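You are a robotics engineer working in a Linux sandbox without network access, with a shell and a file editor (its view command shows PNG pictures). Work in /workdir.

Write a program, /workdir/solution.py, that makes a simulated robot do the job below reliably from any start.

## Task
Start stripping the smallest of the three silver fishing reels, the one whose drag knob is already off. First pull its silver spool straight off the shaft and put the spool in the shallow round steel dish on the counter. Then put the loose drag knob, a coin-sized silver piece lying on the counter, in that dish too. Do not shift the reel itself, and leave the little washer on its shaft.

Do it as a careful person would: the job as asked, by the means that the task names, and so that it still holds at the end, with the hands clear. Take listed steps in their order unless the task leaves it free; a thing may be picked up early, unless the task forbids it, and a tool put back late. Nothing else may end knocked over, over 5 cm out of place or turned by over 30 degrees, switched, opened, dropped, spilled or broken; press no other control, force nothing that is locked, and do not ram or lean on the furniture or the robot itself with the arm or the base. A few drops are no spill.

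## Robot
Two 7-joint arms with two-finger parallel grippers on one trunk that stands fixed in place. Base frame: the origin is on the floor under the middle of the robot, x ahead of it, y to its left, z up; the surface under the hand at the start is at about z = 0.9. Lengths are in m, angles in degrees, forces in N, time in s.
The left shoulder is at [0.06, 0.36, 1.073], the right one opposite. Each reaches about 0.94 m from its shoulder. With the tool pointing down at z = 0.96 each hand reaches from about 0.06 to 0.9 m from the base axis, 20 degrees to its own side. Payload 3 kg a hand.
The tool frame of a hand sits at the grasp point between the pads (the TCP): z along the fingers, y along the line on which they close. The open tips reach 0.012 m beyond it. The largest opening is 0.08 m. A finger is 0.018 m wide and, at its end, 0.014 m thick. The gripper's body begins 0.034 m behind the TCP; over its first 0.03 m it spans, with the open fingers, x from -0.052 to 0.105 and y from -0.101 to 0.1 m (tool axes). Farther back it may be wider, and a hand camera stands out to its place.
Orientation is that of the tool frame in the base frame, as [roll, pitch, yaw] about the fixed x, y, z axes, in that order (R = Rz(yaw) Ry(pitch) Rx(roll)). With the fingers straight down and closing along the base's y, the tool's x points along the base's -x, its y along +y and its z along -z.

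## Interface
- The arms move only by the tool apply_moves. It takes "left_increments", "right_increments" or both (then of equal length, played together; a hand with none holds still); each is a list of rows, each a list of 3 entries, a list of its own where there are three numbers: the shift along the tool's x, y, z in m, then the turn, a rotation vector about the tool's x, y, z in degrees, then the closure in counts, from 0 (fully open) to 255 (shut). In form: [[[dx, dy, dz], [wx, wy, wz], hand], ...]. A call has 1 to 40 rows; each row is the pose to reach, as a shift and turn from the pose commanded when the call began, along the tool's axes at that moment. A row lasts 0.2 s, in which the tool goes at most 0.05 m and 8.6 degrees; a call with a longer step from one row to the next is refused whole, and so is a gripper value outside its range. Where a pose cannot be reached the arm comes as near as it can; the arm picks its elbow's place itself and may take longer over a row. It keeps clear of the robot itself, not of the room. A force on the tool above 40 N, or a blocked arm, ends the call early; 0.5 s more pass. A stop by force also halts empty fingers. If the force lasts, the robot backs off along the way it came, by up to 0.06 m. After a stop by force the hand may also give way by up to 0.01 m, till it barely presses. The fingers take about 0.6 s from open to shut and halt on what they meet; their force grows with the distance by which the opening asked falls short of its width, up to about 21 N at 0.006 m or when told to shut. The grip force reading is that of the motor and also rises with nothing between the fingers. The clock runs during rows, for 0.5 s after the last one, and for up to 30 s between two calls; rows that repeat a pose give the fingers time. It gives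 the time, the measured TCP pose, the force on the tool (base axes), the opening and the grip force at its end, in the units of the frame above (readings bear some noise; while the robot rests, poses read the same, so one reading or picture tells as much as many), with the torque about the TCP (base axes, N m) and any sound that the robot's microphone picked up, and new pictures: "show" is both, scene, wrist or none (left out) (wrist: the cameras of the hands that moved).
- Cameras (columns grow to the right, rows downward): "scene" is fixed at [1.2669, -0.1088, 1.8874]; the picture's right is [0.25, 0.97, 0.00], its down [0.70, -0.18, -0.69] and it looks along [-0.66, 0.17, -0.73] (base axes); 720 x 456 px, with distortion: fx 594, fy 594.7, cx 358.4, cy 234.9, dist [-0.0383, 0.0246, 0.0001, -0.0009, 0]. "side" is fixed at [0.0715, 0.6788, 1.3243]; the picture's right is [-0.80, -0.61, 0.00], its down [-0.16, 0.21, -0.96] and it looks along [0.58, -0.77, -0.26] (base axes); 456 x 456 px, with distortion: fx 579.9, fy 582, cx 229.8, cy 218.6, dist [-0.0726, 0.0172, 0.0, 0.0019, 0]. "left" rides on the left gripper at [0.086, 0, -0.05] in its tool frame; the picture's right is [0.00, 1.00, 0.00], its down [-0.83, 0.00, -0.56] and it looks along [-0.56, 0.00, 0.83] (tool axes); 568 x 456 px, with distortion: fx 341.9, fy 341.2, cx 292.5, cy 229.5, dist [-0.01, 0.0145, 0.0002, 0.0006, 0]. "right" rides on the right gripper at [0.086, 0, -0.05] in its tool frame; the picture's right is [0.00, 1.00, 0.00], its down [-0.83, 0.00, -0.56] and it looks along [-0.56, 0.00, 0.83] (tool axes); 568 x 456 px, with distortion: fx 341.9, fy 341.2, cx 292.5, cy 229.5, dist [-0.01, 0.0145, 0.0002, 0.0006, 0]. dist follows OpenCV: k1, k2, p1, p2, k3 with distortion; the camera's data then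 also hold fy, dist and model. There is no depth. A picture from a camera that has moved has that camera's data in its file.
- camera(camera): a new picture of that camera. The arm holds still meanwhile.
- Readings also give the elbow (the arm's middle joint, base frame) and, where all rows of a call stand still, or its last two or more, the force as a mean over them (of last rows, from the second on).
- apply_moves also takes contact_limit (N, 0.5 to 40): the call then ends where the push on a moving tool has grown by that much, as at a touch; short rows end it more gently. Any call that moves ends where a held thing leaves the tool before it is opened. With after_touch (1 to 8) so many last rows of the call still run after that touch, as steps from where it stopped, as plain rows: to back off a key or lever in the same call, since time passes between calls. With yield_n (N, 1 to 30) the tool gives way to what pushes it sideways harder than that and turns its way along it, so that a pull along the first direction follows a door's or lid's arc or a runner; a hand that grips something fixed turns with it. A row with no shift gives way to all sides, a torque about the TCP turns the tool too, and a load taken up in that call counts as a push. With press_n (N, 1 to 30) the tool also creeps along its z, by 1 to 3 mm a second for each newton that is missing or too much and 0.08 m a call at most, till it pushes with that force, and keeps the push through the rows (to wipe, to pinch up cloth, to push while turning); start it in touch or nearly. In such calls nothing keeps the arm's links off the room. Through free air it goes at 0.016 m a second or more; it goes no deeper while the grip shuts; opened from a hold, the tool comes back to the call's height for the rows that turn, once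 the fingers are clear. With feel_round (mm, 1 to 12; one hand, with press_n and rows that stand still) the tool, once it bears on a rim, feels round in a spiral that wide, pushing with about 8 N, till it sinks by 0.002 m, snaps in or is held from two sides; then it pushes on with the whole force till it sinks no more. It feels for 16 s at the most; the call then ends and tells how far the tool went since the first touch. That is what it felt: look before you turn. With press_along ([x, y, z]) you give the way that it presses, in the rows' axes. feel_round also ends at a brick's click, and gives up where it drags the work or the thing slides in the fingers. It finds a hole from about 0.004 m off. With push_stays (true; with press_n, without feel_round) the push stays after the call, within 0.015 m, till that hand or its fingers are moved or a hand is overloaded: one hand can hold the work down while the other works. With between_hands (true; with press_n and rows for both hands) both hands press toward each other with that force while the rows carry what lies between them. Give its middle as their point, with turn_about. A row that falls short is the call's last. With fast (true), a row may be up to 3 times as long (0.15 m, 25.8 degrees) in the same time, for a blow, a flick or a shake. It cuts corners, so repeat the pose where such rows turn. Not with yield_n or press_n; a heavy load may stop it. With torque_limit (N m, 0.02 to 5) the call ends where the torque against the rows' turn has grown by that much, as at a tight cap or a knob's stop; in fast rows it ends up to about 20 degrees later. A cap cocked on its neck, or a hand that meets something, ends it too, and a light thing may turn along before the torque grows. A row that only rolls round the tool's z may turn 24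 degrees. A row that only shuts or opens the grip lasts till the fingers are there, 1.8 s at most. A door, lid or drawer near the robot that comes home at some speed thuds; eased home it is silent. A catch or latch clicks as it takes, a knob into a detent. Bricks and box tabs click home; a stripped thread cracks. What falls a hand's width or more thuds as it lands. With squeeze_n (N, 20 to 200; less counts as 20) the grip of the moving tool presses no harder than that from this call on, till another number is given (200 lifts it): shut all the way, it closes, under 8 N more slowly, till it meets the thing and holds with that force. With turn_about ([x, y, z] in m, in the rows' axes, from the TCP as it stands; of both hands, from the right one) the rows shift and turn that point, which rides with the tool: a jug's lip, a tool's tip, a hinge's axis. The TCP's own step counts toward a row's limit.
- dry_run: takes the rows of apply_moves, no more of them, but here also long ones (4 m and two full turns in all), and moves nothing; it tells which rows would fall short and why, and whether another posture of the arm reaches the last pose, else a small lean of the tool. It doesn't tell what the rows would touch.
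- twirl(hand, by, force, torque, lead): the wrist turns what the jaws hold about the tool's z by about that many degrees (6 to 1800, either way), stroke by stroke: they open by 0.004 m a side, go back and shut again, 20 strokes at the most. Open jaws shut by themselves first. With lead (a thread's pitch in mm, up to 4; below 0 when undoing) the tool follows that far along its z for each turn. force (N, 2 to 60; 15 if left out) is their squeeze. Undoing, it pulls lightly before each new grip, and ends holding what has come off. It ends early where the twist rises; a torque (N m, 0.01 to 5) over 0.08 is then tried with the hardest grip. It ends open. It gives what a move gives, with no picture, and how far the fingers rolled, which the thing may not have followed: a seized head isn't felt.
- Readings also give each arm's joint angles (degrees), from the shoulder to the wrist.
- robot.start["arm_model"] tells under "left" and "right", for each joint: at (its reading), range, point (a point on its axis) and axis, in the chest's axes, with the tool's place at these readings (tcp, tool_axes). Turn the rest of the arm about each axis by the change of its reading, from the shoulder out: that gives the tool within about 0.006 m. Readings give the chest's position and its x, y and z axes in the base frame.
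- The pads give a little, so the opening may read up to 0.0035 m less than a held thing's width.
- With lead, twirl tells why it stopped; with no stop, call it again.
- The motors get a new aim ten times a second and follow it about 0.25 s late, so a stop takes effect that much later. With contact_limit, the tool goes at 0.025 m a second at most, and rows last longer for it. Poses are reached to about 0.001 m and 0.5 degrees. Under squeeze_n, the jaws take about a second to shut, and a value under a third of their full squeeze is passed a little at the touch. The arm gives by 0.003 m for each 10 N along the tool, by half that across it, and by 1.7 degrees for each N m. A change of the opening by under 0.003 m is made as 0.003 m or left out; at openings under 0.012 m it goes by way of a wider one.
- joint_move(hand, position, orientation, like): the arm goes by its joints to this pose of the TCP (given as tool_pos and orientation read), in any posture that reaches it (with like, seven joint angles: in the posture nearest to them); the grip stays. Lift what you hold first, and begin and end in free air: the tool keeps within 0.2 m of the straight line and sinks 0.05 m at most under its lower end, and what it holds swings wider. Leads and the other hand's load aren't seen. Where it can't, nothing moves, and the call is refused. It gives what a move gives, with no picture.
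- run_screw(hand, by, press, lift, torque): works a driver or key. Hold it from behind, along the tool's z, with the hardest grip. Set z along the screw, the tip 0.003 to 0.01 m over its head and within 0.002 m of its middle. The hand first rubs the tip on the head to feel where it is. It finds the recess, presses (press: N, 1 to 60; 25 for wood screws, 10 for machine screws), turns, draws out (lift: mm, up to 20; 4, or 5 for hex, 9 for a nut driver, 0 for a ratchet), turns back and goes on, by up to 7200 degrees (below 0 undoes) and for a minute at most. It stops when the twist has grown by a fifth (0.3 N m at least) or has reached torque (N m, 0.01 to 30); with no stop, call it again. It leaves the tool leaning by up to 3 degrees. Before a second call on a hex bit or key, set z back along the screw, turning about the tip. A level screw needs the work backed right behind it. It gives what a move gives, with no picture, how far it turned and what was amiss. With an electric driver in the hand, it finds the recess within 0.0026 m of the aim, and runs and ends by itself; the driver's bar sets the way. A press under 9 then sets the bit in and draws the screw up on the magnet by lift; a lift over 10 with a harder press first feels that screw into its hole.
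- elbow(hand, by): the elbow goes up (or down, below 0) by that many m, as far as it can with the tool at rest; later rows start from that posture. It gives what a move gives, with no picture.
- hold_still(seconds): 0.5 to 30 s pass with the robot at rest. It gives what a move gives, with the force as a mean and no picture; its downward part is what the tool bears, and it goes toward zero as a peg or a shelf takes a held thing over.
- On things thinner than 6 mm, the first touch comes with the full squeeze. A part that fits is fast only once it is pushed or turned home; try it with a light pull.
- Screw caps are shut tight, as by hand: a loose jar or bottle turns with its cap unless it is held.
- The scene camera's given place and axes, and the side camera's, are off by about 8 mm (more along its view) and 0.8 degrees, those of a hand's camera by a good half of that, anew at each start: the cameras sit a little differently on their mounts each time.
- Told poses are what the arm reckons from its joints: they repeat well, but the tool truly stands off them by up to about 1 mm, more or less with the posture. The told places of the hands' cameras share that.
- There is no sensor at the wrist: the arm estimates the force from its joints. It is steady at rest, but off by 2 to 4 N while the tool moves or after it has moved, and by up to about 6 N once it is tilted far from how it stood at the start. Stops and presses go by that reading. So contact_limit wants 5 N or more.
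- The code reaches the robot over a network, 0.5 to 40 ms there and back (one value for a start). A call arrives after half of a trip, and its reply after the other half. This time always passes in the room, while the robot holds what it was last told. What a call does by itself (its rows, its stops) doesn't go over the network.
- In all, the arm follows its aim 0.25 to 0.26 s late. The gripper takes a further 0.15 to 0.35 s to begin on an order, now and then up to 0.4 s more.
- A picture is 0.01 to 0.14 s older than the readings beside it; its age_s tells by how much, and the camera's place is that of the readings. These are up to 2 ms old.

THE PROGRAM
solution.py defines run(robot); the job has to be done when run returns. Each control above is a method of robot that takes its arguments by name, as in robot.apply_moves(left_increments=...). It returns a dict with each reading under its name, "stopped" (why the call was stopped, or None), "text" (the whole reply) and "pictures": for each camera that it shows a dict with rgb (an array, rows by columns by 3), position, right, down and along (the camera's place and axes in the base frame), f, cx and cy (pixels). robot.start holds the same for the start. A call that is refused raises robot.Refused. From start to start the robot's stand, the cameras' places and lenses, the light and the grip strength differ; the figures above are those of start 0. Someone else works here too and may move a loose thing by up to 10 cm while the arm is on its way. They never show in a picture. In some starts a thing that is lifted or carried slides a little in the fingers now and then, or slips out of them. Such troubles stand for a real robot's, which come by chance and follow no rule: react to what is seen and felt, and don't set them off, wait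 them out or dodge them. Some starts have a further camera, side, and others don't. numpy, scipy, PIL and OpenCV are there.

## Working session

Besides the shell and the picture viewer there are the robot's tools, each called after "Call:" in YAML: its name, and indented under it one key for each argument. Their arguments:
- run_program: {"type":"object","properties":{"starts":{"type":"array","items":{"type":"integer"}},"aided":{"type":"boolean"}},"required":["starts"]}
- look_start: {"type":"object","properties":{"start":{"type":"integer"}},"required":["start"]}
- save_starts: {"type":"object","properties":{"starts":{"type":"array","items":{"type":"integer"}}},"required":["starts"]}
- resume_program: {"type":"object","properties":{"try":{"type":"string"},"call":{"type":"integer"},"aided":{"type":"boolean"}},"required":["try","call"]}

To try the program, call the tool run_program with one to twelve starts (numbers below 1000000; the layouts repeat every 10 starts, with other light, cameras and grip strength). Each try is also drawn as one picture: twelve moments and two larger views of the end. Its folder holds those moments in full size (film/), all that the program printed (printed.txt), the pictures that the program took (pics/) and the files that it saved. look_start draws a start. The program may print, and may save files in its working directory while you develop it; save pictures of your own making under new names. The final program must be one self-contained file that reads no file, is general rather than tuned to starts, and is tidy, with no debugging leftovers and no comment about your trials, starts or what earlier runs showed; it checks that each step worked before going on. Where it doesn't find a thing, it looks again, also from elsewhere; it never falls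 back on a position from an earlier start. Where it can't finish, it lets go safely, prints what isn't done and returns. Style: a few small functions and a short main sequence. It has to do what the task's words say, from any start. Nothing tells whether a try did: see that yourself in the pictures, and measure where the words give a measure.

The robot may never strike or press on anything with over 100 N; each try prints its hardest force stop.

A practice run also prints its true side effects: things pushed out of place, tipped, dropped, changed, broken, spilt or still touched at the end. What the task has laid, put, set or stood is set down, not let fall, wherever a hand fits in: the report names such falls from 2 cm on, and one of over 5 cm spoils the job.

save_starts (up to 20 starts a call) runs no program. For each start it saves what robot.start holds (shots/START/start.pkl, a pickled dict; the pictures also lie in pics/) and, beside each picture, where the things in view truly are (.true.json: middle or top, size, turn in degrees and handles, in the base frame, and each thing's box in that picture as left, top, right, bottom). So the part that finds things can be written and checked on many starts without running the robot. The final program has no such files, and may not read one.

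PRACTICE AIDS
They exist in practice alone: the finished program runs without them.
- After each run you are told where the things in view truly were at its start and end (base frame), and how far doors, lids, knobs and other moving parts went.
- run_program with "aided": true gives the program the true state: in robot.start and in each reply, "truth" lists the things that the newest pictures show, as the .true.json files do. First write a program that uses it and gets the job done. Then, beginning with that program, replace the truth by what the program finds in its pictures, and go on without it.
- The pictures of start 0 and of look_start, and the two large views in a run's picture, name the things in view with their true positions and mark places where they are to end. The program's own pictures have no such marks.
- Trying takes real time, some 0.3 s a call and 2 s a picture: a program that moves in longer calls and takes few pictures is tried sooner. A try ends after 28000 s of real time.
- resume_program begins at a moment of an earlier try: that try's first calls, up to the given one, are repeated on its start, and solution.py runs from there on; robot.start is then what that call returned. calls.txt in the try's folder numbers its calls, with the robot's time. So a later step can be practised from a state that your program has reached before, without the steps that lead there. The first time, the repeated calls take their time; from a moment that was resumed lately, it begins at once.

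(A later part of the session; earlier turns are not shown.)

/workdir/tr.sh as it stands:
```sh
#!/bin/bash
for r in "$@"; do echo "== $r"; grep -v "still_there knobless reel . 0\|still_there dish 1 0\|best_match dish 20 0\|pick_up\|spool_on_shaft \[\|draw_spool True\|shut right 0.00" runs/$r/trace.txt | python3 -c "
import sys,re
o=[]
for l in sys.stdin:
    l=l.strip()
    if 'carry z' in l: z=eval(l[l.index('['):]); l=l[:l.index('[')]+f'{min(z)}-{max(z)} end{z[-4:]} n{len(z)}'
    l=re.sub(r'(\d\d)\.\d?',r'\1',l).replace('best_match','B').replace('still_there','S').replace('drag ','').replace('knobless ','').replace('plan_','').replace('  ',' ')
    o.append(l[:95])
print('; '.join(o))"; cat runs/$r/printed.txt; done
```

Call:
run_program:
  starts: [28,29,30,31,32,33,34]
  aided: true

```text
start 28: the program ran to its end; ended at 581 s after 421 calls; force stops 0; side effects: none; picture: runs/036_start28/film.png
truly, at the start (base frame, m): small silver reel middle [0.694, 0.064, 0.938], turned -103.0 degrees; small silver reel spool middle [0.722, 0.08, 0.962], turned -103.0 degrees; parts dish middle [0.473, -0.1, 0.911], turned -90.0 degrees; small silver reel drag knob middle [0.757, -0.015, 0.906], turned -90.0 degrees; bronze reel drag knob middle [0.678, 0.377, 1.002], turned -93.0 degrees; bronze reel bail middle [0.701, 0.348, 1.0], turned to -0.0 degrees (shut 0.0, open 118.0); bronze reel spool middle [0.682, 0.359, 0.98], turned -93.0 degrees; bronze reel rotor middle [0.686, 0.344, 0.96], turned to -0.0 degrees (shut 0.0, open 360.0); bronze reel middle [0.648, 0.332, 0.949], turned -93.0 degrees; small silver reel bail middle [0.741, 0.092, 0.959], turned to -0.0 degrees (shut 0.0, open 118.0); small silver reel rotor middle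 [0.723, 0.068, 0.946], turned to -0.0 degrees (shut 0.0, open 360.0); bronze reel crank middle [0.688, 0.366, 0.917], turned to -0.0 degrees (shut 0.0, open 360.0); crumpled tissue middle [0.665, -0.273, 0.912], its own corners [[0.686, -0.202, 0.911], [0.731, -0.221, 0.914], [0.639, -0.339, 0.9], [0.619, -0.344, 0.91]], 20% lying open; medium silver reel drag knob middle [0.773, -0.181, 0.99], turned -129.0 degrees; large silver reel bail middle [0.748, -0.34, 0.996], turned to -0.0 degrees (shut 0.0, open 118.0); small silver reel grip middle [0.737, 0.126, 0.913], turned to 0.0 degrees (shut 0.0, open 360.0)
truly, at the end (base frame, m): small silver reel middle [0.692, 0.063, 0.938], turned -105.0 degrees; small silver reel spool middle [0.472, -0.081, 0.925], turned -158.0 degrees; parts dish middle [0.471, -0.103, 0.911], turned -89.0 degrees; small silver reel drag knob middle [0.511, -0.122, 0.918], turned -92.0 degrees; bronze reel drag knob middle [0.678, 0.377, 1.002], turned -93.0 degrees; bronze reel spool middle [0.682, 0.359, 0.98], turned -93.0 degrees; bronze reel bail middle [0.701, 0.348, 1.0], turned to -0.0 degrees (shut 0.0, open 118.0); bronze reel rotor middle [0.686, 0.344, 0.96], turned to -0.0 degrees (shut 0.0, open 360.0); bronze reel middle [0.648, 0.332, 0.949], turned -93.0 degrees; large silver reel bail middle [0.748, -0.34, 0.996], turned to -0.0 degrees (shut 0.0, open 118.0); banner middle [0.549, 0.67, 0.983], its own corners [[0.455, 0.846, 0.982], [0.396, 0.554, 0.979], [0.634, 0.5, 0.981], [0.693, 0.793, 0.984]], 100% lying open; crumpled tissue middle [0.665, -0.273, 0.912], its own corners [[0.686, -0.202, 0.911], [0.731, -0.221, 0.914], [0.639, -0.339, 0.9], [0.619, -0.344, 0.91]], 20% lying open; large silver reel drag knob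 middle [0.777, -0.316, 1.005], turned -115.0 degrees; large silver reel spool middle [0.775, -0.335, 0.982], turned -115.0 degrees; large silver reel rotor middle [0.773, -0.352, 0.962], turned to 0.0 degrees (shut 0.0, open 360.0); pen middle [0.71, -0.46, 0.904], turned -145.0 degrees
truly, parts that move: bronze reel bail turns from 0 (shut) to 118 (open) degrees: -0 at the start, -0 to -0 on the way, -0 at the end; bronze reel rotor turns from 0 (shut) to 360 (open) degrees: -0 at the start, -0 to -0 on the way, -0 at the end; small silver reel bail turns from 0 (shut) to 118 (open) degrees: -0 at the start, -0 to -0 on the way, -0 at the end; small silver reel rotor turns from 0 (shut) to 360 (open) degrees: -0 at the start, -3.3 to -0 on the way, -3.2 at the end; bronze reel crank turns from 0 (shut) to 360 (open) degrees: -0 at the start, -0 to -0 on the way, -0 at the end; large silver reel bail turns from 0 (shut) to 118 (open) degrees: -0 at the start, -0 to -0 on the way, -0 at the end; small silver reel grip turns from 0 (shut) to 360 (open) degrees: 0 at the start, -1.8 to 8.4 on the way, 4.8 at the end; bronze reel grip turns from 0 (shut) to 360 (open) degrees: 0 at the start, 0 to 0 on the way, 0 at the end
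Not done: the drag knob was not found. Not seen in the dish: drag knob.

start 29: the program ran to its end; ended at 523 s after 384 calls; force stops 0; side effects: none; picture: runs/036_start29/film.png
truly, at the start (base frame, m): small silver reel middle [0.644, 0.064, 0.938], turned -103.0 degrees; small silver reel spool middle [0.672, 0.081, 0.962], turned -103.0 degrees; parts dish middle [0.423, -0.1, 0.911], turned -90.0 degrees; small silver reel drag knob middle [0.707, -0.015, 0.906], turned -90.0 degrees; bronze reel bail middle [0.651, 0.348, 1.0], turned to -0.0 degrees (shut 0.0, open 118.0); bronze reel drag knob middle [0.628, 0.378, 1.002], turned -93.0 degrees; large silver reel bail middle [0.698, -0.34, 0.996], turned to -0.0 degrees (shut 0.0, open 118.0); crumpled tissue middle [0.615, -0.272, 0.912], its own corners [[0.636, -0.201, 0.911], [0.681, -0.221, 0.914], [0.589, -0.338, 0.9], [0.569, -0.344, 0.91]], 20% lying open; bronze reel spool middle [0.632, 0.36, 0.98], turned -93.0 degrees; bronze reel rotor middle [0.636, 0.344, 0.96], turned to -0.0 degrees (shut 0.0, open 360.0); large silver reel drag knob middle [0.727, -0.316, 1.005], turned -115.0 degrees; medium silver reel drag knob middle [0.723, -0.181, 0.99], turned -129.0 degrees; small silver reel bail middle [0.691, 0.093, 0.959], turned to -0.0 degrees (shut 0.0, open 118.0); medium silver reel spool middle [0.716, -0.196, 0.97], turned -129.0 degrees; bronze reel middle [0.598, 0.332, 0.949], turned -93.0 degrees; large silver reel spool middle [0.725, -0.335, 0.982], turned -115.0 degrees
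truly, at the end (base frame, m): small silver reel middle [0.643, 0.062, 0.938], turned -106.0 degrees; small silver reel spool middle [0.443, -0.1, 0.923], turned -161.0 degrees; parts dish middle [0.424, -0.102, 0.911], turned -90.0 degrees; small silver reel drag knob middle [0.399, -0.102, 0.91], turned -79.0 degrees; bronze reel drag knob middle [0.628, 0.378, 1.002], turned -93.0 degrees; bronze reel spool middle [0.632, 0.36, 0.98], turned -93.0 degrees; bronze reel bail middle [0.651, 0.348, 1.0], turned to -0.0 degrees (shut 0.0, open 118.0); bronze reel rotor middle [0.636, 0.344, 0.96], turned to -0.0 degrees (shut 0.0, open 360.0); large silver reel bail middle [0.698, -0.34, 0.996], turned to -0.0 degrees (shut 0.0, open 118.0); bronze reel middle [0.598, 0.332, 0.949], turned -93.0 degrees; bronze reel anti-reverse switch middle [0.664, 0.328, 0.944], turned to -22.0 degrees (shut -22.0, open 22.0); bronze reel crank middle [0.638, 0.367, 0.917], turned to -0.0 degrees (shut 0.0, open 360.0); bronze reel grip middle [0.641, 0.421, 0.917], turned to 0.0 degrees (shut 0.0, open 360.0); large silver reel drag knob middle [0.727, -0.316, 1.005], turned -115.0 degrees; crumpled tissue middle [0.615, -0.272, 0.912], its own corners [[0.636, -0.201, 0.911], [0.681, -0.221, 0.914], [0.589, -0.338, 0.9], [0.569, -0.344, 0.91]], 20% lying open; large silver reel spool middle [0.725, -0.335, 0.982], turned -115.0 degrees
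truly, parts that move: bronze reel bail turns from 0 (shut) to 118 (open) degrees: -0 at the start, -0 to -0 on the way, -0 at the end; large silver reel bail turns from 0 (shut) to 118 (open) degrees: -0 at the start, -0 to -0 on the way, -0 at the end; bronze reel rotor turns from 0 (shut) to 360 (open) degrees: -0 at the start, -0 to -0 on the way, -0 at the end; small silver reel bail turns from 0 (shut) to 118 (open) degrees: -0 at the start, -0 to -0 on the way, -0 at the end; medium silver reel rotor turns from 0 (shut) to 360 (open) degrees: -0 at the start, -0 to -0 on the way, -0 at the end; medium silver reel bail turns from 0 (shut) to 118 (open) degrees: -0 at the start, -0 to -0 on the way, -0 at the end; bronze reel anti-reverse switch turns from -22 (shut) to 22 (open) degrees: -22 at the start, -22 to -22 on the way, -22 at the end; bronze reel crank turns from 0 (shut) to 360 (open) degrees: -0 at the start, -0 to -0 on the way, -0 at the end

start 30: the program ran to its end; ended at 630 s after 448 calls; force stops 0; side effects: none; picture: runs/036_start30/film.png
truly, at the start (base frame, m): small silver reel middle [0.644, 0.064, 0.938], turned -103.0 degrees; small silver reel spool middle [0.672, 0.08, 0.962], turned -103.0 degrees; parts dish middle [0.423, -0.1, 0.911], turned -90.0 degrees; small silver reel drag knob middle [0.707, -0.015, 0.906], turned -90.0 degrees; medium silver reel drag knob middle [0.723, -0.181, 0.99], turned -129.0 degrees; large silver reel bail middle [0.698, -0.34, 0.996], turned to -0.0 degrees (shut 0.0, open 118.0); medium silver reel spool middle [0.716, -0.196, 0.97], turned -129.0 degrees; large silver reel drag knob middle [0.727, -0.316, 1.005], turned -115.0 degrees; crumpled tissue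 middle [0.615, -0.273, 0.912], its own corners [[0.636, -0.202, 0.911], [0.681, -0.221, 0.914], [0.589, -0.338, 0.9], [0.569, -0.344, 0.91]], 20% lying open; medium silver reel bail middle [0.738, -0.208, 0.979], turned to -0.0 degrees (shut 0.0, open 118.0); medium silver reel rotor middle [0.711, -0.209, 0.953], turned to -0.0 degrees (shut 0.0, open 360.0); large silver reel spool middle [0.725, -0.335, 0.982], turned -115.0 degrees; medium silver reel middle [0.68, -0.199, 0.943], turned -129.0 degrees; medium silver reel anti-reverse switch middle [0.722, -0.235, 0.939], turned to -22.0 degrees (shut -22.0, open 22.0); bronze reel bail middle [0.651, 0.348, 1.0], turned to -0.0 degrees (shut 0.0, open 118.0); large silver reel rotor middle [0.723, -0.352, 0.962], turned to 0.0 degrees (shut 0.0, open 360.0)
truly, at the end (base frame, m): small silver reel middle [0.643, 0.063, 0.938], turned -105.0 degrees; small silver reel spool middle [0.421, -0.077, 0.923], turned -157.0 degrees; parts dish middle [0.421, -0.1, 0.911], turned -91.0 degrees; small silver reel drag knob middle [0.42, -0.124, 0.91], turned -65.0 degrees; bronze reel drag knob middle [0.628, 0.377, 1.002], turned -93.0 degrees; bronze reel spool middle [0.632, 0.359, 0.98], turned -93.0 degrees; bronze reel bail middle [0.651, 0.348, 1.0], turned to -0.0 degrees (shut 0.0, open 118.0); bronze reel rotor middle [0.636, 0.344, 0.96], turned to -0.0 degrees (shut 0.0, open 360.0); large silver reel bail middle [0.698, -0.34, 0.996], turned to -0.0 degrees (shut 0.0, open 118.0); bronze reel middle [0.598, 0.332, 0.949], turned -93.0 degrees; bronze reel anti-reverse switch middle [0.664, 0.327, 0.944], turned to -22.0 degrees (shut -22.0, open 22.0); bronze reel crank middle [0.638, 0.366, 0.917],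 turned to -0.0 degrees (shut 0.0, open 360.0); bronze reel grip middle [0.641, 0.421, 0.917], turned to 0.0 degrees (shut 0.0, open 360.0); large silver reel drag knob middle [0.727, -0.316, 1.005], turned -115.0 degrees; crumpled tissue middle [0.615, -0.273, 0.912], its own corners [[0.636, -0.202, 0.911], [0.681, -0.221, 0.914], [0.589, -0.338, 0.9], [0.569, -0.344, 0.91]], 20% lying open; large silver reel spool middle [0.725, -0.335, 0.982], turned -115.0 degrees
truly, parts that move: large silver reel bail turns from 0 (shut) to 118 (open) degrees: -0 at the start, -0 to -0 on the way, -0 at the end; medium silver reel bail turns from 0 (shut) to 118 (open) degrees: -0 at the start, -0 to -0 on the way, -0 at the end; medium silver reel rotor turns from 0 (shut) to 360 (open) degrees: -0 at the start, -0 to -0 on the way, -0 at the end; medium silver reel anti-reverse switch turns from -22 (shut) to 22 (open) degrees: -22 at the start, -22 to -22 on the way, -22 at the end; bronze reel bail turns from 0 (shut) to 118 (open) degrees: -0 at the start, -0 to -0 on the way, -0 at the end; large silver reel rotor turns from 0 (shut) to 360 (open) degrees: 0 at the start, 0 to 0 on the way, 0 at the end; bronze reel rotor turns from 0 (shut) to 360 (open) degrees: -0 at the start, -0 to -0 on the way, -0 at the end; bronze reel anti-reverse switch turns from -22 (shut) to 22 (open) degrees: -22 at the start, -22 to -22 on the way, -22 at the end

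start 31: the program ran to its end; ended at 528 s after 384 calls; force stops 0; side effects: none; picture: runs/036_start31/film.png
truly, at the start (base frame, m): small silver reel middle [0.694, 0.114, 0.938], turned -103.0 degrees; small silver reel spool middle [0.722, 0.13, 0.962], turned -103.0 degrees; parts dish middle [0.473, -0.05, 0.911], turned -90.0 degrees; small silver reel drag knob middle [0.757, 0.035, 0.906], turned -90.0 degrees; bronze reel bail middle [0.701, 0.398, 1.0], turned to -0.0 degrees (shut 0.0, open 118.0); bronze reel drag knob middle [0.678, 0.427, 1.002], turned -93.0 degrees; bronze reel spool middle [0.682, 0.409, 0.98], turned -93.0 degrees; large silver reel bail middle [0.748, -0.29, 0.996], turned to -0.0 degrees (shut 0.0, open 118.0); bronze reel rotor middle [0.686, 0.394, 0.96], turned to -0.0 degrees (shut 0.0, open 360.0); small silver reel bail middle [0.741, 0.142, 0.959], turned to -0.0 degrees (shut 0.0, open 118.0); crumpled tissue middle [0.665, -0.223, 0.912], its own corners [[0.686, -0.152, 0.911], [0.731, -0.171, 0.914], [0.639, -0.289, 0.9], [0.619, -0.294, 0.91]], 20% lying open; small silver reel rotor middle [0.723, 0.118, 0.946], turned to -0.0 degrees (shut 0.0, open 360.0); large silver reel drag knob middle [0.777, -0.266, 1.005], turned -115.0 degrees; bronze reel middle [0.648, 0.382, 0.949], turned -93.0 degrees; medium silver reel drag knob middle [0.773, -0.131, 0.99], turned -129.0 degrees; medium silver reel spool middle [0.766, -0.146, 0.97], turned -129.0 degrees
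truly, at the end (base frame, m): small silver reel middle [0.693, 0.111, 0.938], turned -106.0 degrees; small silver reel spool middle [0.494, -0.05, 0.923], turned -158.0 degrees; parts dish middle [0.473, -0.05, 0.911], turned -91.0 degrees; small silver reel drag knob middle [0.449, -0.05, 0.91], turned -116.0 degrees; bronze reel drag knob middle [0.678, 0.427, 1.002], turned -93.0 degrees; bronze reel spool middle [0.682, 0.409, 0.98], turned -93.0 degrees; bronze reel bail middle [0.701, 0.398, 1.0], turned to -0.0 degrees (shut 0.0, open 118.0); bronze reel rotor middle [0.686, 0.394, 0.96], turned to -0.0 degrees (shut 0.0, open 360.0); bronze reel middle [0.648, 0.382, 0.949], turned -93.0 degrees; bronze reel crank middle [0.688, 0.416, 0.917], turned to -0.0 degrees (shut 0.0, open 360.0); large silver reel bail middle [0.748, -0.29, 0.996], turned to -0.0 degrees (shut 0.0, open 118.0); bronze reel grip middle [0.691, 0.471, 0.917], turned to 0.0 degrees (shut 0.0, open 360.0); crumpled tissue middle [0.665, -0.223, 0.912], its own corners [[0.686, -0.152, 0.911], [0.731, -0.171, 0.914], [0.639, -0.289, 0.9], [0.619, -0.294, 0.91]], 20% lying open; pen middle [0.71, -0.41, 0.904], turned -145.0 degrees; large silver reel drag knob middle [0.777, -0.266, 1.005], turned -115.0 degrees; large silver reel spool middle [0.775, -0.285, 0.982], turned -115.0 degrees
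truly, parts that move: bronze reel bail turns from 0 (shut) to 118 (open) degrees: -0 at the start, -0 to -0 on the way, -0 at the end; large silver reel bail turns from 0 (shut) to 118 (open) degrees: -0 at the start, -0 to -0 on the way, -0 at the end; bronze reel rotor turns from 0 (shut) to 360 (open) degrees: -0 at the start, -0 to -0 on the way, -0 at the end; small silver reel bail turns from 0 (shut) to 118 (open) degrees: -0 at the start, -0 to -0 on the way, -0 at the end; small silver reel rotor turns from 0 (shut) to 360 (open) degrees: -0 at the start, -3.4 to 1.2 on the way, 1.2 at the end; bronze reel anti-reverse switch turns from -22 (shut) to 22 (open) degrees: -22 at the start, -22 to -22 on the way, -22 at the end; bronze reel crank turns from 0 (shut) to 360 (open) degrees: -0 at the start, -0 to -0 on the way, -0 at the end; bronze reel grip turns from 0 (shut) to 360 (open) degrees: 0 at the start, 0 to 0 on the way, 0 at the end

start 32: the program ran to its end; ended at 431 s after 311 calls; force stops 0; side effects: none; picture: runs/036_start32/film.png
truly, at the start (base frame, m): small silver reel middle [0.694, 0.064, 0.938], turned -103.0 degrees; small silver reel spool middle [0.722, 0.08, 0.962], turned -103.0 degrees; parts dish middle [0.473, -0.1, 0.911], turned -90.0 degrees; small silver reel drag knob middle [0.757, -0.015, 0.906], turned -90.0 degrees; large silver reel bail middle [0.748, -0.34, 0.996], turned to -0.0 degrees (shut 0.0, open 118.0); large silver reel drag knob middle [0.777, -0.316, 1.005], turned -115.0 degrees; medium silver reel drag knob middle [0.773, -0.181, 0.99], turned -129.0 degrees; medium silver reel spool middle [0.766, -0.196, 0.97], turned -129.0 degrees; medium silver reel bail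 middle [0.788, -0.208, 0.979], turned to -0.0 degrees (shut 0.0, open 118.0); large silver reel spool middle [0.775, -0.335, 0.982], turned -115.0 degrees; medium silver reel rotor middle [0.761, -0.209, 0.953], turned to -0.0 degrees (shut 0.0, open 360.0); crumpled tissue middle [0.665, -0.273, 0.912], its own corners [[0.686, -0.202, 0.911], [0.731, -0.221, 0.914], [0.639, -0.339, 0.9], [0.619, -0.344, 0.91]], 20% lying open; medium silver reel middle [0.73, -0.199, 0.943], turned -129.0 degrees; medium silver reel anti-reverse switch middle [0.772, -0.235, 0.939], turned to -22.0 degrees (shut -22.0, open 22.0); large silver reel rotor middle [0.773, -0.352, 0.962], turned to 0.0 degrees (shut 0.0, open 360.0); medium silver reel crank middle [0.775, -0.195, 0.915], turned to -0.0 degrees (shut 0.0, open 360.0)
truly, at the end (base frame, m): small silver reel middle [0.692, 0.062, 0.938], turned -108.0 degrees; small silver reel spool middle [0.488, -0.083, 0.923], turned -145.0 degrees; parts dish middle [0.472, -0.098, 0.911], turned -90.0 degrees; small silver reel drag knob middle [0.452, -0.11, 0.91], turned -78.0 degrees; bronze reel drag knob middle [0.678, 0.377, 1.002], turned -93.0 degrees; bronze reel spool middle [0.682, 0.359, 0.98], turned -93.0 degrees; bronze reel bail middle [0.701, 0.348, 1.0], turned to -0.0 degrees (shut 0.0, open 118.0); bronze reel rotor middle [0.686, 0.344, 0.96], turned to -0.0 degrees (shut 0.0, open 360.0); bronze reel middle [0.648, 0.332, 0.949], turned -93.0 degrees; large silver reel bail middle [0.748, -0.34, 0.996], turned to -0.0 degrees (shut 0.0, open 118.0); bronze reel crank middle [0.688, 0.366, 0.917], turned to -0.0 degrees (shut 0.0, open 360.0); bronze reel anti-reverse switch middle [0.714, 0.327, 0.944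], turned to -22.0 degrees (shut -22.0, open 22.0); bronze reel grip middle [0.691, 0.421, 0.917], turned to 0.0 degrees (shut 0.0, open 360.0); crumpled tissue middle [0.665, -0.273, 0.912], its own corners [[0.686, -0.202, 0.911], [0.731, -0.221, 0.914], [0.639, -0.339, 0.9], [0.619, -0.344, 0.91]], 20% lying open; banner middle [0.549, 0.67, 0.983], its own corners [[0.455, 0.846, 0.982], [0.396, 0.554, 0.979], [0.634, 0.5, 0.981], [0.693, 0.793, 0.984]], 100% lying open; large silver reel drag knob middle [0.777, -0.316, 1.005], turned -115.0 degrees
truly, parts that move: large silver reel bail turns from 0 (shut) to 118 (open) degrees: -0 at the start, -0 to -0 on the way, -0 at the end; medium silver reel bail turns from 0 (shut) to 118 (open) degrees: -0 at the start, -0 to -0 on the way, -0 at the end; medium silver reel rotor turns from 0 (shut) to 360 (open) degrees: -0 at the start, -0 to -0 on the way, -0 at the end; medium silver reel anti-reverse switch turns from -22 (shut) to 22 (open) degrees: -22 at the start, -22 to -22 on the way, -22 at the end; large silver reel rotor turns from 0 (shut) to 360 (open) degrees: 0 at the start, 0 to 0 on the way, 0 at the end; medium silver reel crank turns from 0 (shut) to 360 (open) degrees: -0 at the start, -0 to -0 on the way, -0 at the end; bronze reel bail turns from 0 (shut) to 118 (open) degrees: -0 at the start, -0 to -0 on the way, -0 at the end; bronze reel rotor turns from 0 (shut) to 360 (open) degrees: -0 at the start, -0 to -0 on the way, -0 at the end

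start 33: the program ran to its end; ended at 717 s after 525 calls; force stops 0; side effects: none; picture: runs/036_start33/film.png
truly, at the start (base frame, m): small silver reel middle [0.644, 0.064, 0.938], turned -103.0 degrees; small silver reel spool middle [0.672, 0.08, 0.962], turned -103.0 degrees; parts dish middle [0.423, -0.1, 0.911], turned -90.0 degrees; small silver reel drag knob middle [0.707, -0.015, 0.906], turned -90.0 degrees; medium silver reel drag knob middle [0.723, -0.181, 0.99], turned -129.0 degrees; medium silver reel spool middle [0.716, -0.196, 0.97], turned -129.0 degrees; medium silver reel bail middle [0.738, -0.208, 0.979], turned to -0.0 degrees (shut 0.0, open 118.0); large silver reel drag knob middle [0.727, -0.316, 1.005], turned -115.0 degrees; large silver reel bail middle [0.698, -0.34, 0.996], turned to -0.0 degrees (shut 0.0, open 118.0); medium silver reel rotor middle [0.711, -0.209, 0.953], turned to -0.0 degrees (shut 0.0, open 360.0); large silver reel spool middle [0.725, -0.335, 0.982], turned -115.0 degrees; medium silver reel middle [0.68, -0.199, 0.943], turned -129.0 degrees; crumpled tissue middle [0.615, -0.273, 0.912], its own corners [[0.636, -0.202, 0.911], [0.681, -0.221, 0.914], [0.589, -0.338, 0.9], [0.569, -0.344, 0.91]], 20% lying open; bronze reel bail middle [0.651, 0.348, 1.0], turned to -0.0 degrees (shut 0.0, open 118.0); bronze reel drag knob middle [0.628, 0.377, 1.002], turned -93.0 degrees; bronze reel spool middle [0.632, 0.359, 0.98], turned -93.0 degrees
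truly, at the end (base frame, m): small silver reel middle [0.65, 0.06, 0.938], turned -104.0 degrees; small silver reel spool middle [0.404, -0.089, 0.926], turned -30.0 degrees; parts dish middle [0.424, -0.1, 0.911], turned -90.0 degrees; small silver reel drag knob middle [0.444, -0.112, 0.91], turned -104.0 degrees; bronze reel drag knob middle [0.628, 0.377, 1.002], turned -93.0 degrees; bronze reel spool middle [0.632, 0.359, 0.98], turned -93.0 degrees; bronze reel bail middle [0.651, 0.348, 1.0], turned to -0.0 degrees (shut 0.0, open 118.0); bronze reel rotor middle [0.636, 0.344, 0.96], turned to -0.0 degrees (shut 0.0, open 360.0); large silver reel bail middle [0.698, -0.34, 0.996], turned to -0.0 degrees (shut 0.0, open 118.0); bronze reel middle [0.598, 0.332, 0.949], turned -93.0 degrees; bronze reel anti-reverse switch middle [0.664, 0.327, 0.944], turned to -22.0 degrees (shut -22.0, open 22.0); bronze reel crank middle [0.638, 0.366, 0.917], turned to -0.0 degrees (shut 0.0, open 360.0); large silver reel drag knob middle [0.727, -0.316, 1.005], turned -115.0 degrees; crumpled tissue middle [0.615, -0.273, 0.912], its own corners [[0.636, -0.202, 0.911], [0.681, -0.221, 0.914], [0.589, -0.338, 0.9], [0.569, -0.344, 0.91]], 20% lying open; large silver reel spool middle [0.725, -0.335, 0.982], turned -115.0 degrees; large silver reel rotor middle [0.723, -0.352, 0.962], turned to 0.0 degrees (shut 0.0, open 360.0)
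truly, parts that move: medium silver reel bail turns from 0 (shut) to 118 (open) degrees: -0 at the start, -0 to -0 on the way, -0 at the end; large silver reel bail turns from 0 (shut) to 118 (open) degrees: -0 at the start, -0 to -0 on the way, -0 at the end; medium silver reel rotor turns from 0 (shut) to 360 (open) degrees: -0 at the start, -0 to -0 on the way, -0 at the end; bronze reel bail turns from 0 (shut) to 118 (open) degrees: -0 at the start, -0 to -0 on the way, -0 at the end; bronze reel rotor turns from 0 (shut) to 360 (open) degrees: -0 at the start, -0 to -0 on the way, -0 at the end; bronze reel anti-reverse switch turns from -22 (shut) to 22 (open) degrees: -22 at the start, -22 to -22 on the way, -22 at the end; bronze reel crank turns from 0 (shut) to 360 (open) degrees: -0 at the start, -0 to -0 on the way, -0 at the end; bronze reel grip turns from 0 (shut) to 360 (open) degrees: 0 at the start, 0 to 0 on the way, 0 at the end

start 34: the program ran to its end; ended at 523 s after 384 calls; force stops 0; side effects: none; picture: runs/036_start34/film.png
truly, at the start (base frame, m): small silver reel middle [0.694, 0.114, 0.938], turned -103.0 degrees; small silver reel spool middle [0.722, 0.13, 0.962], turned -103.0 degrees; parts dish middle [0.473, -0.05, 0.911], turned -90.0 degrees; small silver reel drag knob middle [0.757, 0.035, 0.906], turned -90.0 degrees; medium silver reel drag knob middle [0.773, -0.131, 0.99], turned -129.0 degrees; medium silver reel spool middle [0.766, -0.146, 0.97], turned -129.0 degrees; large silver reel drag knob middle [0.777, -0.266, 1.005], turned -115.0 degrees; medium silver reel bail middle [0.788, -0.158, 0.979], turned to -0.0 degrees (shut 0.0, open 118.0); large silver reel bail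 middle [0.748, -0.29, 0.996], turned to -0.0 degrees (shut 0.0, open 118.0); medium silver reel rotor middle [0.761, -0.159, 0.953], turned to -0.0 degrees (shut 0.0, open 360.0); large silver reel spool middle [0.775, -0.285, 0.982], turned -115.0 degrees; medium silver reel anti-reverse switch middle [0.772, -0.185, 0.939], turned to -22.0 degrees (shut -22.0, open 22.0); medium silver reel middle [0.73, -0.149, 0.943], turned -129.0 degrees; crumpled tissue middle [0.665, -0.223, 0.912], its own corners [[0.686, -0.152, 0.911], [0.731, -0.171, 0.914], [0.639, -0.289, 0.9], [0.619, -0.294, 0.91]], 20% lying open; large silver reel rotor middle [0.773, -0.302, 0.962], turned to 0.0 degrees (shut 0.0, open 360.0); medium silver reel crank middle [0.775, -0.145, 0.915], turned to -0.0 degrees (shut 0.0, open 360.0)
truly, at the end (base frame, m): small silver reel middle [0.694, 0.112, 0.938], turned -105.0 degrees; small silver reel spool middle [0.484, -0.035, 0.926], turned 167.0 degrees; parts dish middle [0.471, -0.054, 0.911], turned -92.0 degrees; small silver reel drag knob middle [0.46, -0.076, 0.91], turned 165.0 degrees; bronze reel drag knob middle [0.678, 0.427, 1.002], turned -93.0 degrees; bronze reel spool middle [0.682, 0.409, 0.98], turned -93.0 degrees; bronze reel bail middle [0.701, 0.398, 1.0], turned to -0.0 degrees (shut 0.0, open 118.0); bronze reel rotor middle [0.686, 0.394, 0.96], turned to -0.0 degrees (shut 0.0, open 360.0); bronze reel middle [0.648, 0.382, 0.949], turned -93.0 degrees; large silver reel bail middle [0.748, -0.29, 0.996], turned to -0.0 degrees (shut 0.0, open 118.0); crumpled tissue middle [0.665, -0.223, 0.912], its own corners [[0.686, -0.152, 0.911], [0.731, -0.171, 0.914], [0.639, -0.289, 0.9], [0.619, -0.294, 0.91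]], 20% lying open; pen middle [0.71, -0.41, 0.904], turned -145.0 degrees; large silver reel drag knob middle [0.777, -0.266, 1.005], turned -115.0 degrees; large silver reel spool middle [0.775, -0.285, 0.982], turned -115.0 degrees; large silver reel rotor middle [0.773, -0.302, 0.962], turned to 0.0 degrees (shut 0.0, open 360.0); large silver reel middle [0.737, -0.3, 0.951], turned -115.0 degrees
truly, parts that move: medium silver reel bail turns from 0 (shut) to 118 (open) degrees: -0 at the start, -0 to -0 on the way, -0 at the end; large silver reel bail turns from 0 (shut) to 118 (open) degrees: -0 at the start, -0 to -0 on the way, -0 at the end; medium silver reel rotor turns from 0 (shut) to 360 (open) degrees: -0 at the start, -0 to -0 on the way, -0 at the end; medium silver reel anti-reverse switch turns from -22 (shut) to 22 (open) degrees: -22 at the start, -22 to -22 on the way, -22 at the end; large silver reel rotor turns from 0 (shut) to 360 (open) degrees: 0 at the start, 0 to 0 on the way, 0 at the end; medium silver reel crank turns from 0 (shut) to 360 (open) degrees: -0 at the start, -0 to -0 on the way, -0 at the end; bronze reel bail turns from 0 (shut) to 118 (open) degrees: -0 at the start, -0 to -0 on the way, -0 at the end; bronze reel rotor turns from 0 (shut) to 360 (open) degrees: -0 at the start, -0 to -0 on the way, -0 at the end
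```

```bash
cd /workdir; ./tr.sh 036_start28 036_start33 036_start32 2>&1 | cut -c1-260 | head -230
```

```text
== 036_start28
0 drops {'spool': 0.4115259151209255, 'knob': 0.298518659293852}; 53 B reel 20 0.43@[720 80 960]az94; 105 shut left 0.0427 [719 85 967]y78; 105 load [ 0. 0. 27] [-0. 0. -1.]; 119 load [ 2. 1. 28] [-0.02 -0.05 -1. ]; 119 take_aside None; 119 set_down [ 456 -109
Not done: the drag knob was not found. Not seen in the dish: drag knob.
== 036_start33
0 drops {'spool': 0.13121985954826523, 'knob': 0.26114958093190976}; 53 B reel 20 0.45@[670 79 961 ]az94; 103 shut left 0.0426 [671  84 966]y78; 103 load [ 0. -0. 27] [-0. 0. -1.]; 115 DROP spool [([0.62, 0.097, 0.922], 89)]; 121 STOP the held thing left the t
== 036_start32
0 drops {'spool': 0.41780592164997893, 'knob': 0.2684061301634618}; 54 B reel 20 0.45@[721 81 961]az95; 105 shut left 0.0427 [719 86 965 ]y78; 105 load [ 0. -0. 27] [-0. 0. -1.]; 120 load [ 9. 1. 27] [-0.07 -0.05 -1. ]; 120 take_aside None; 120 set_down [ 461 
```

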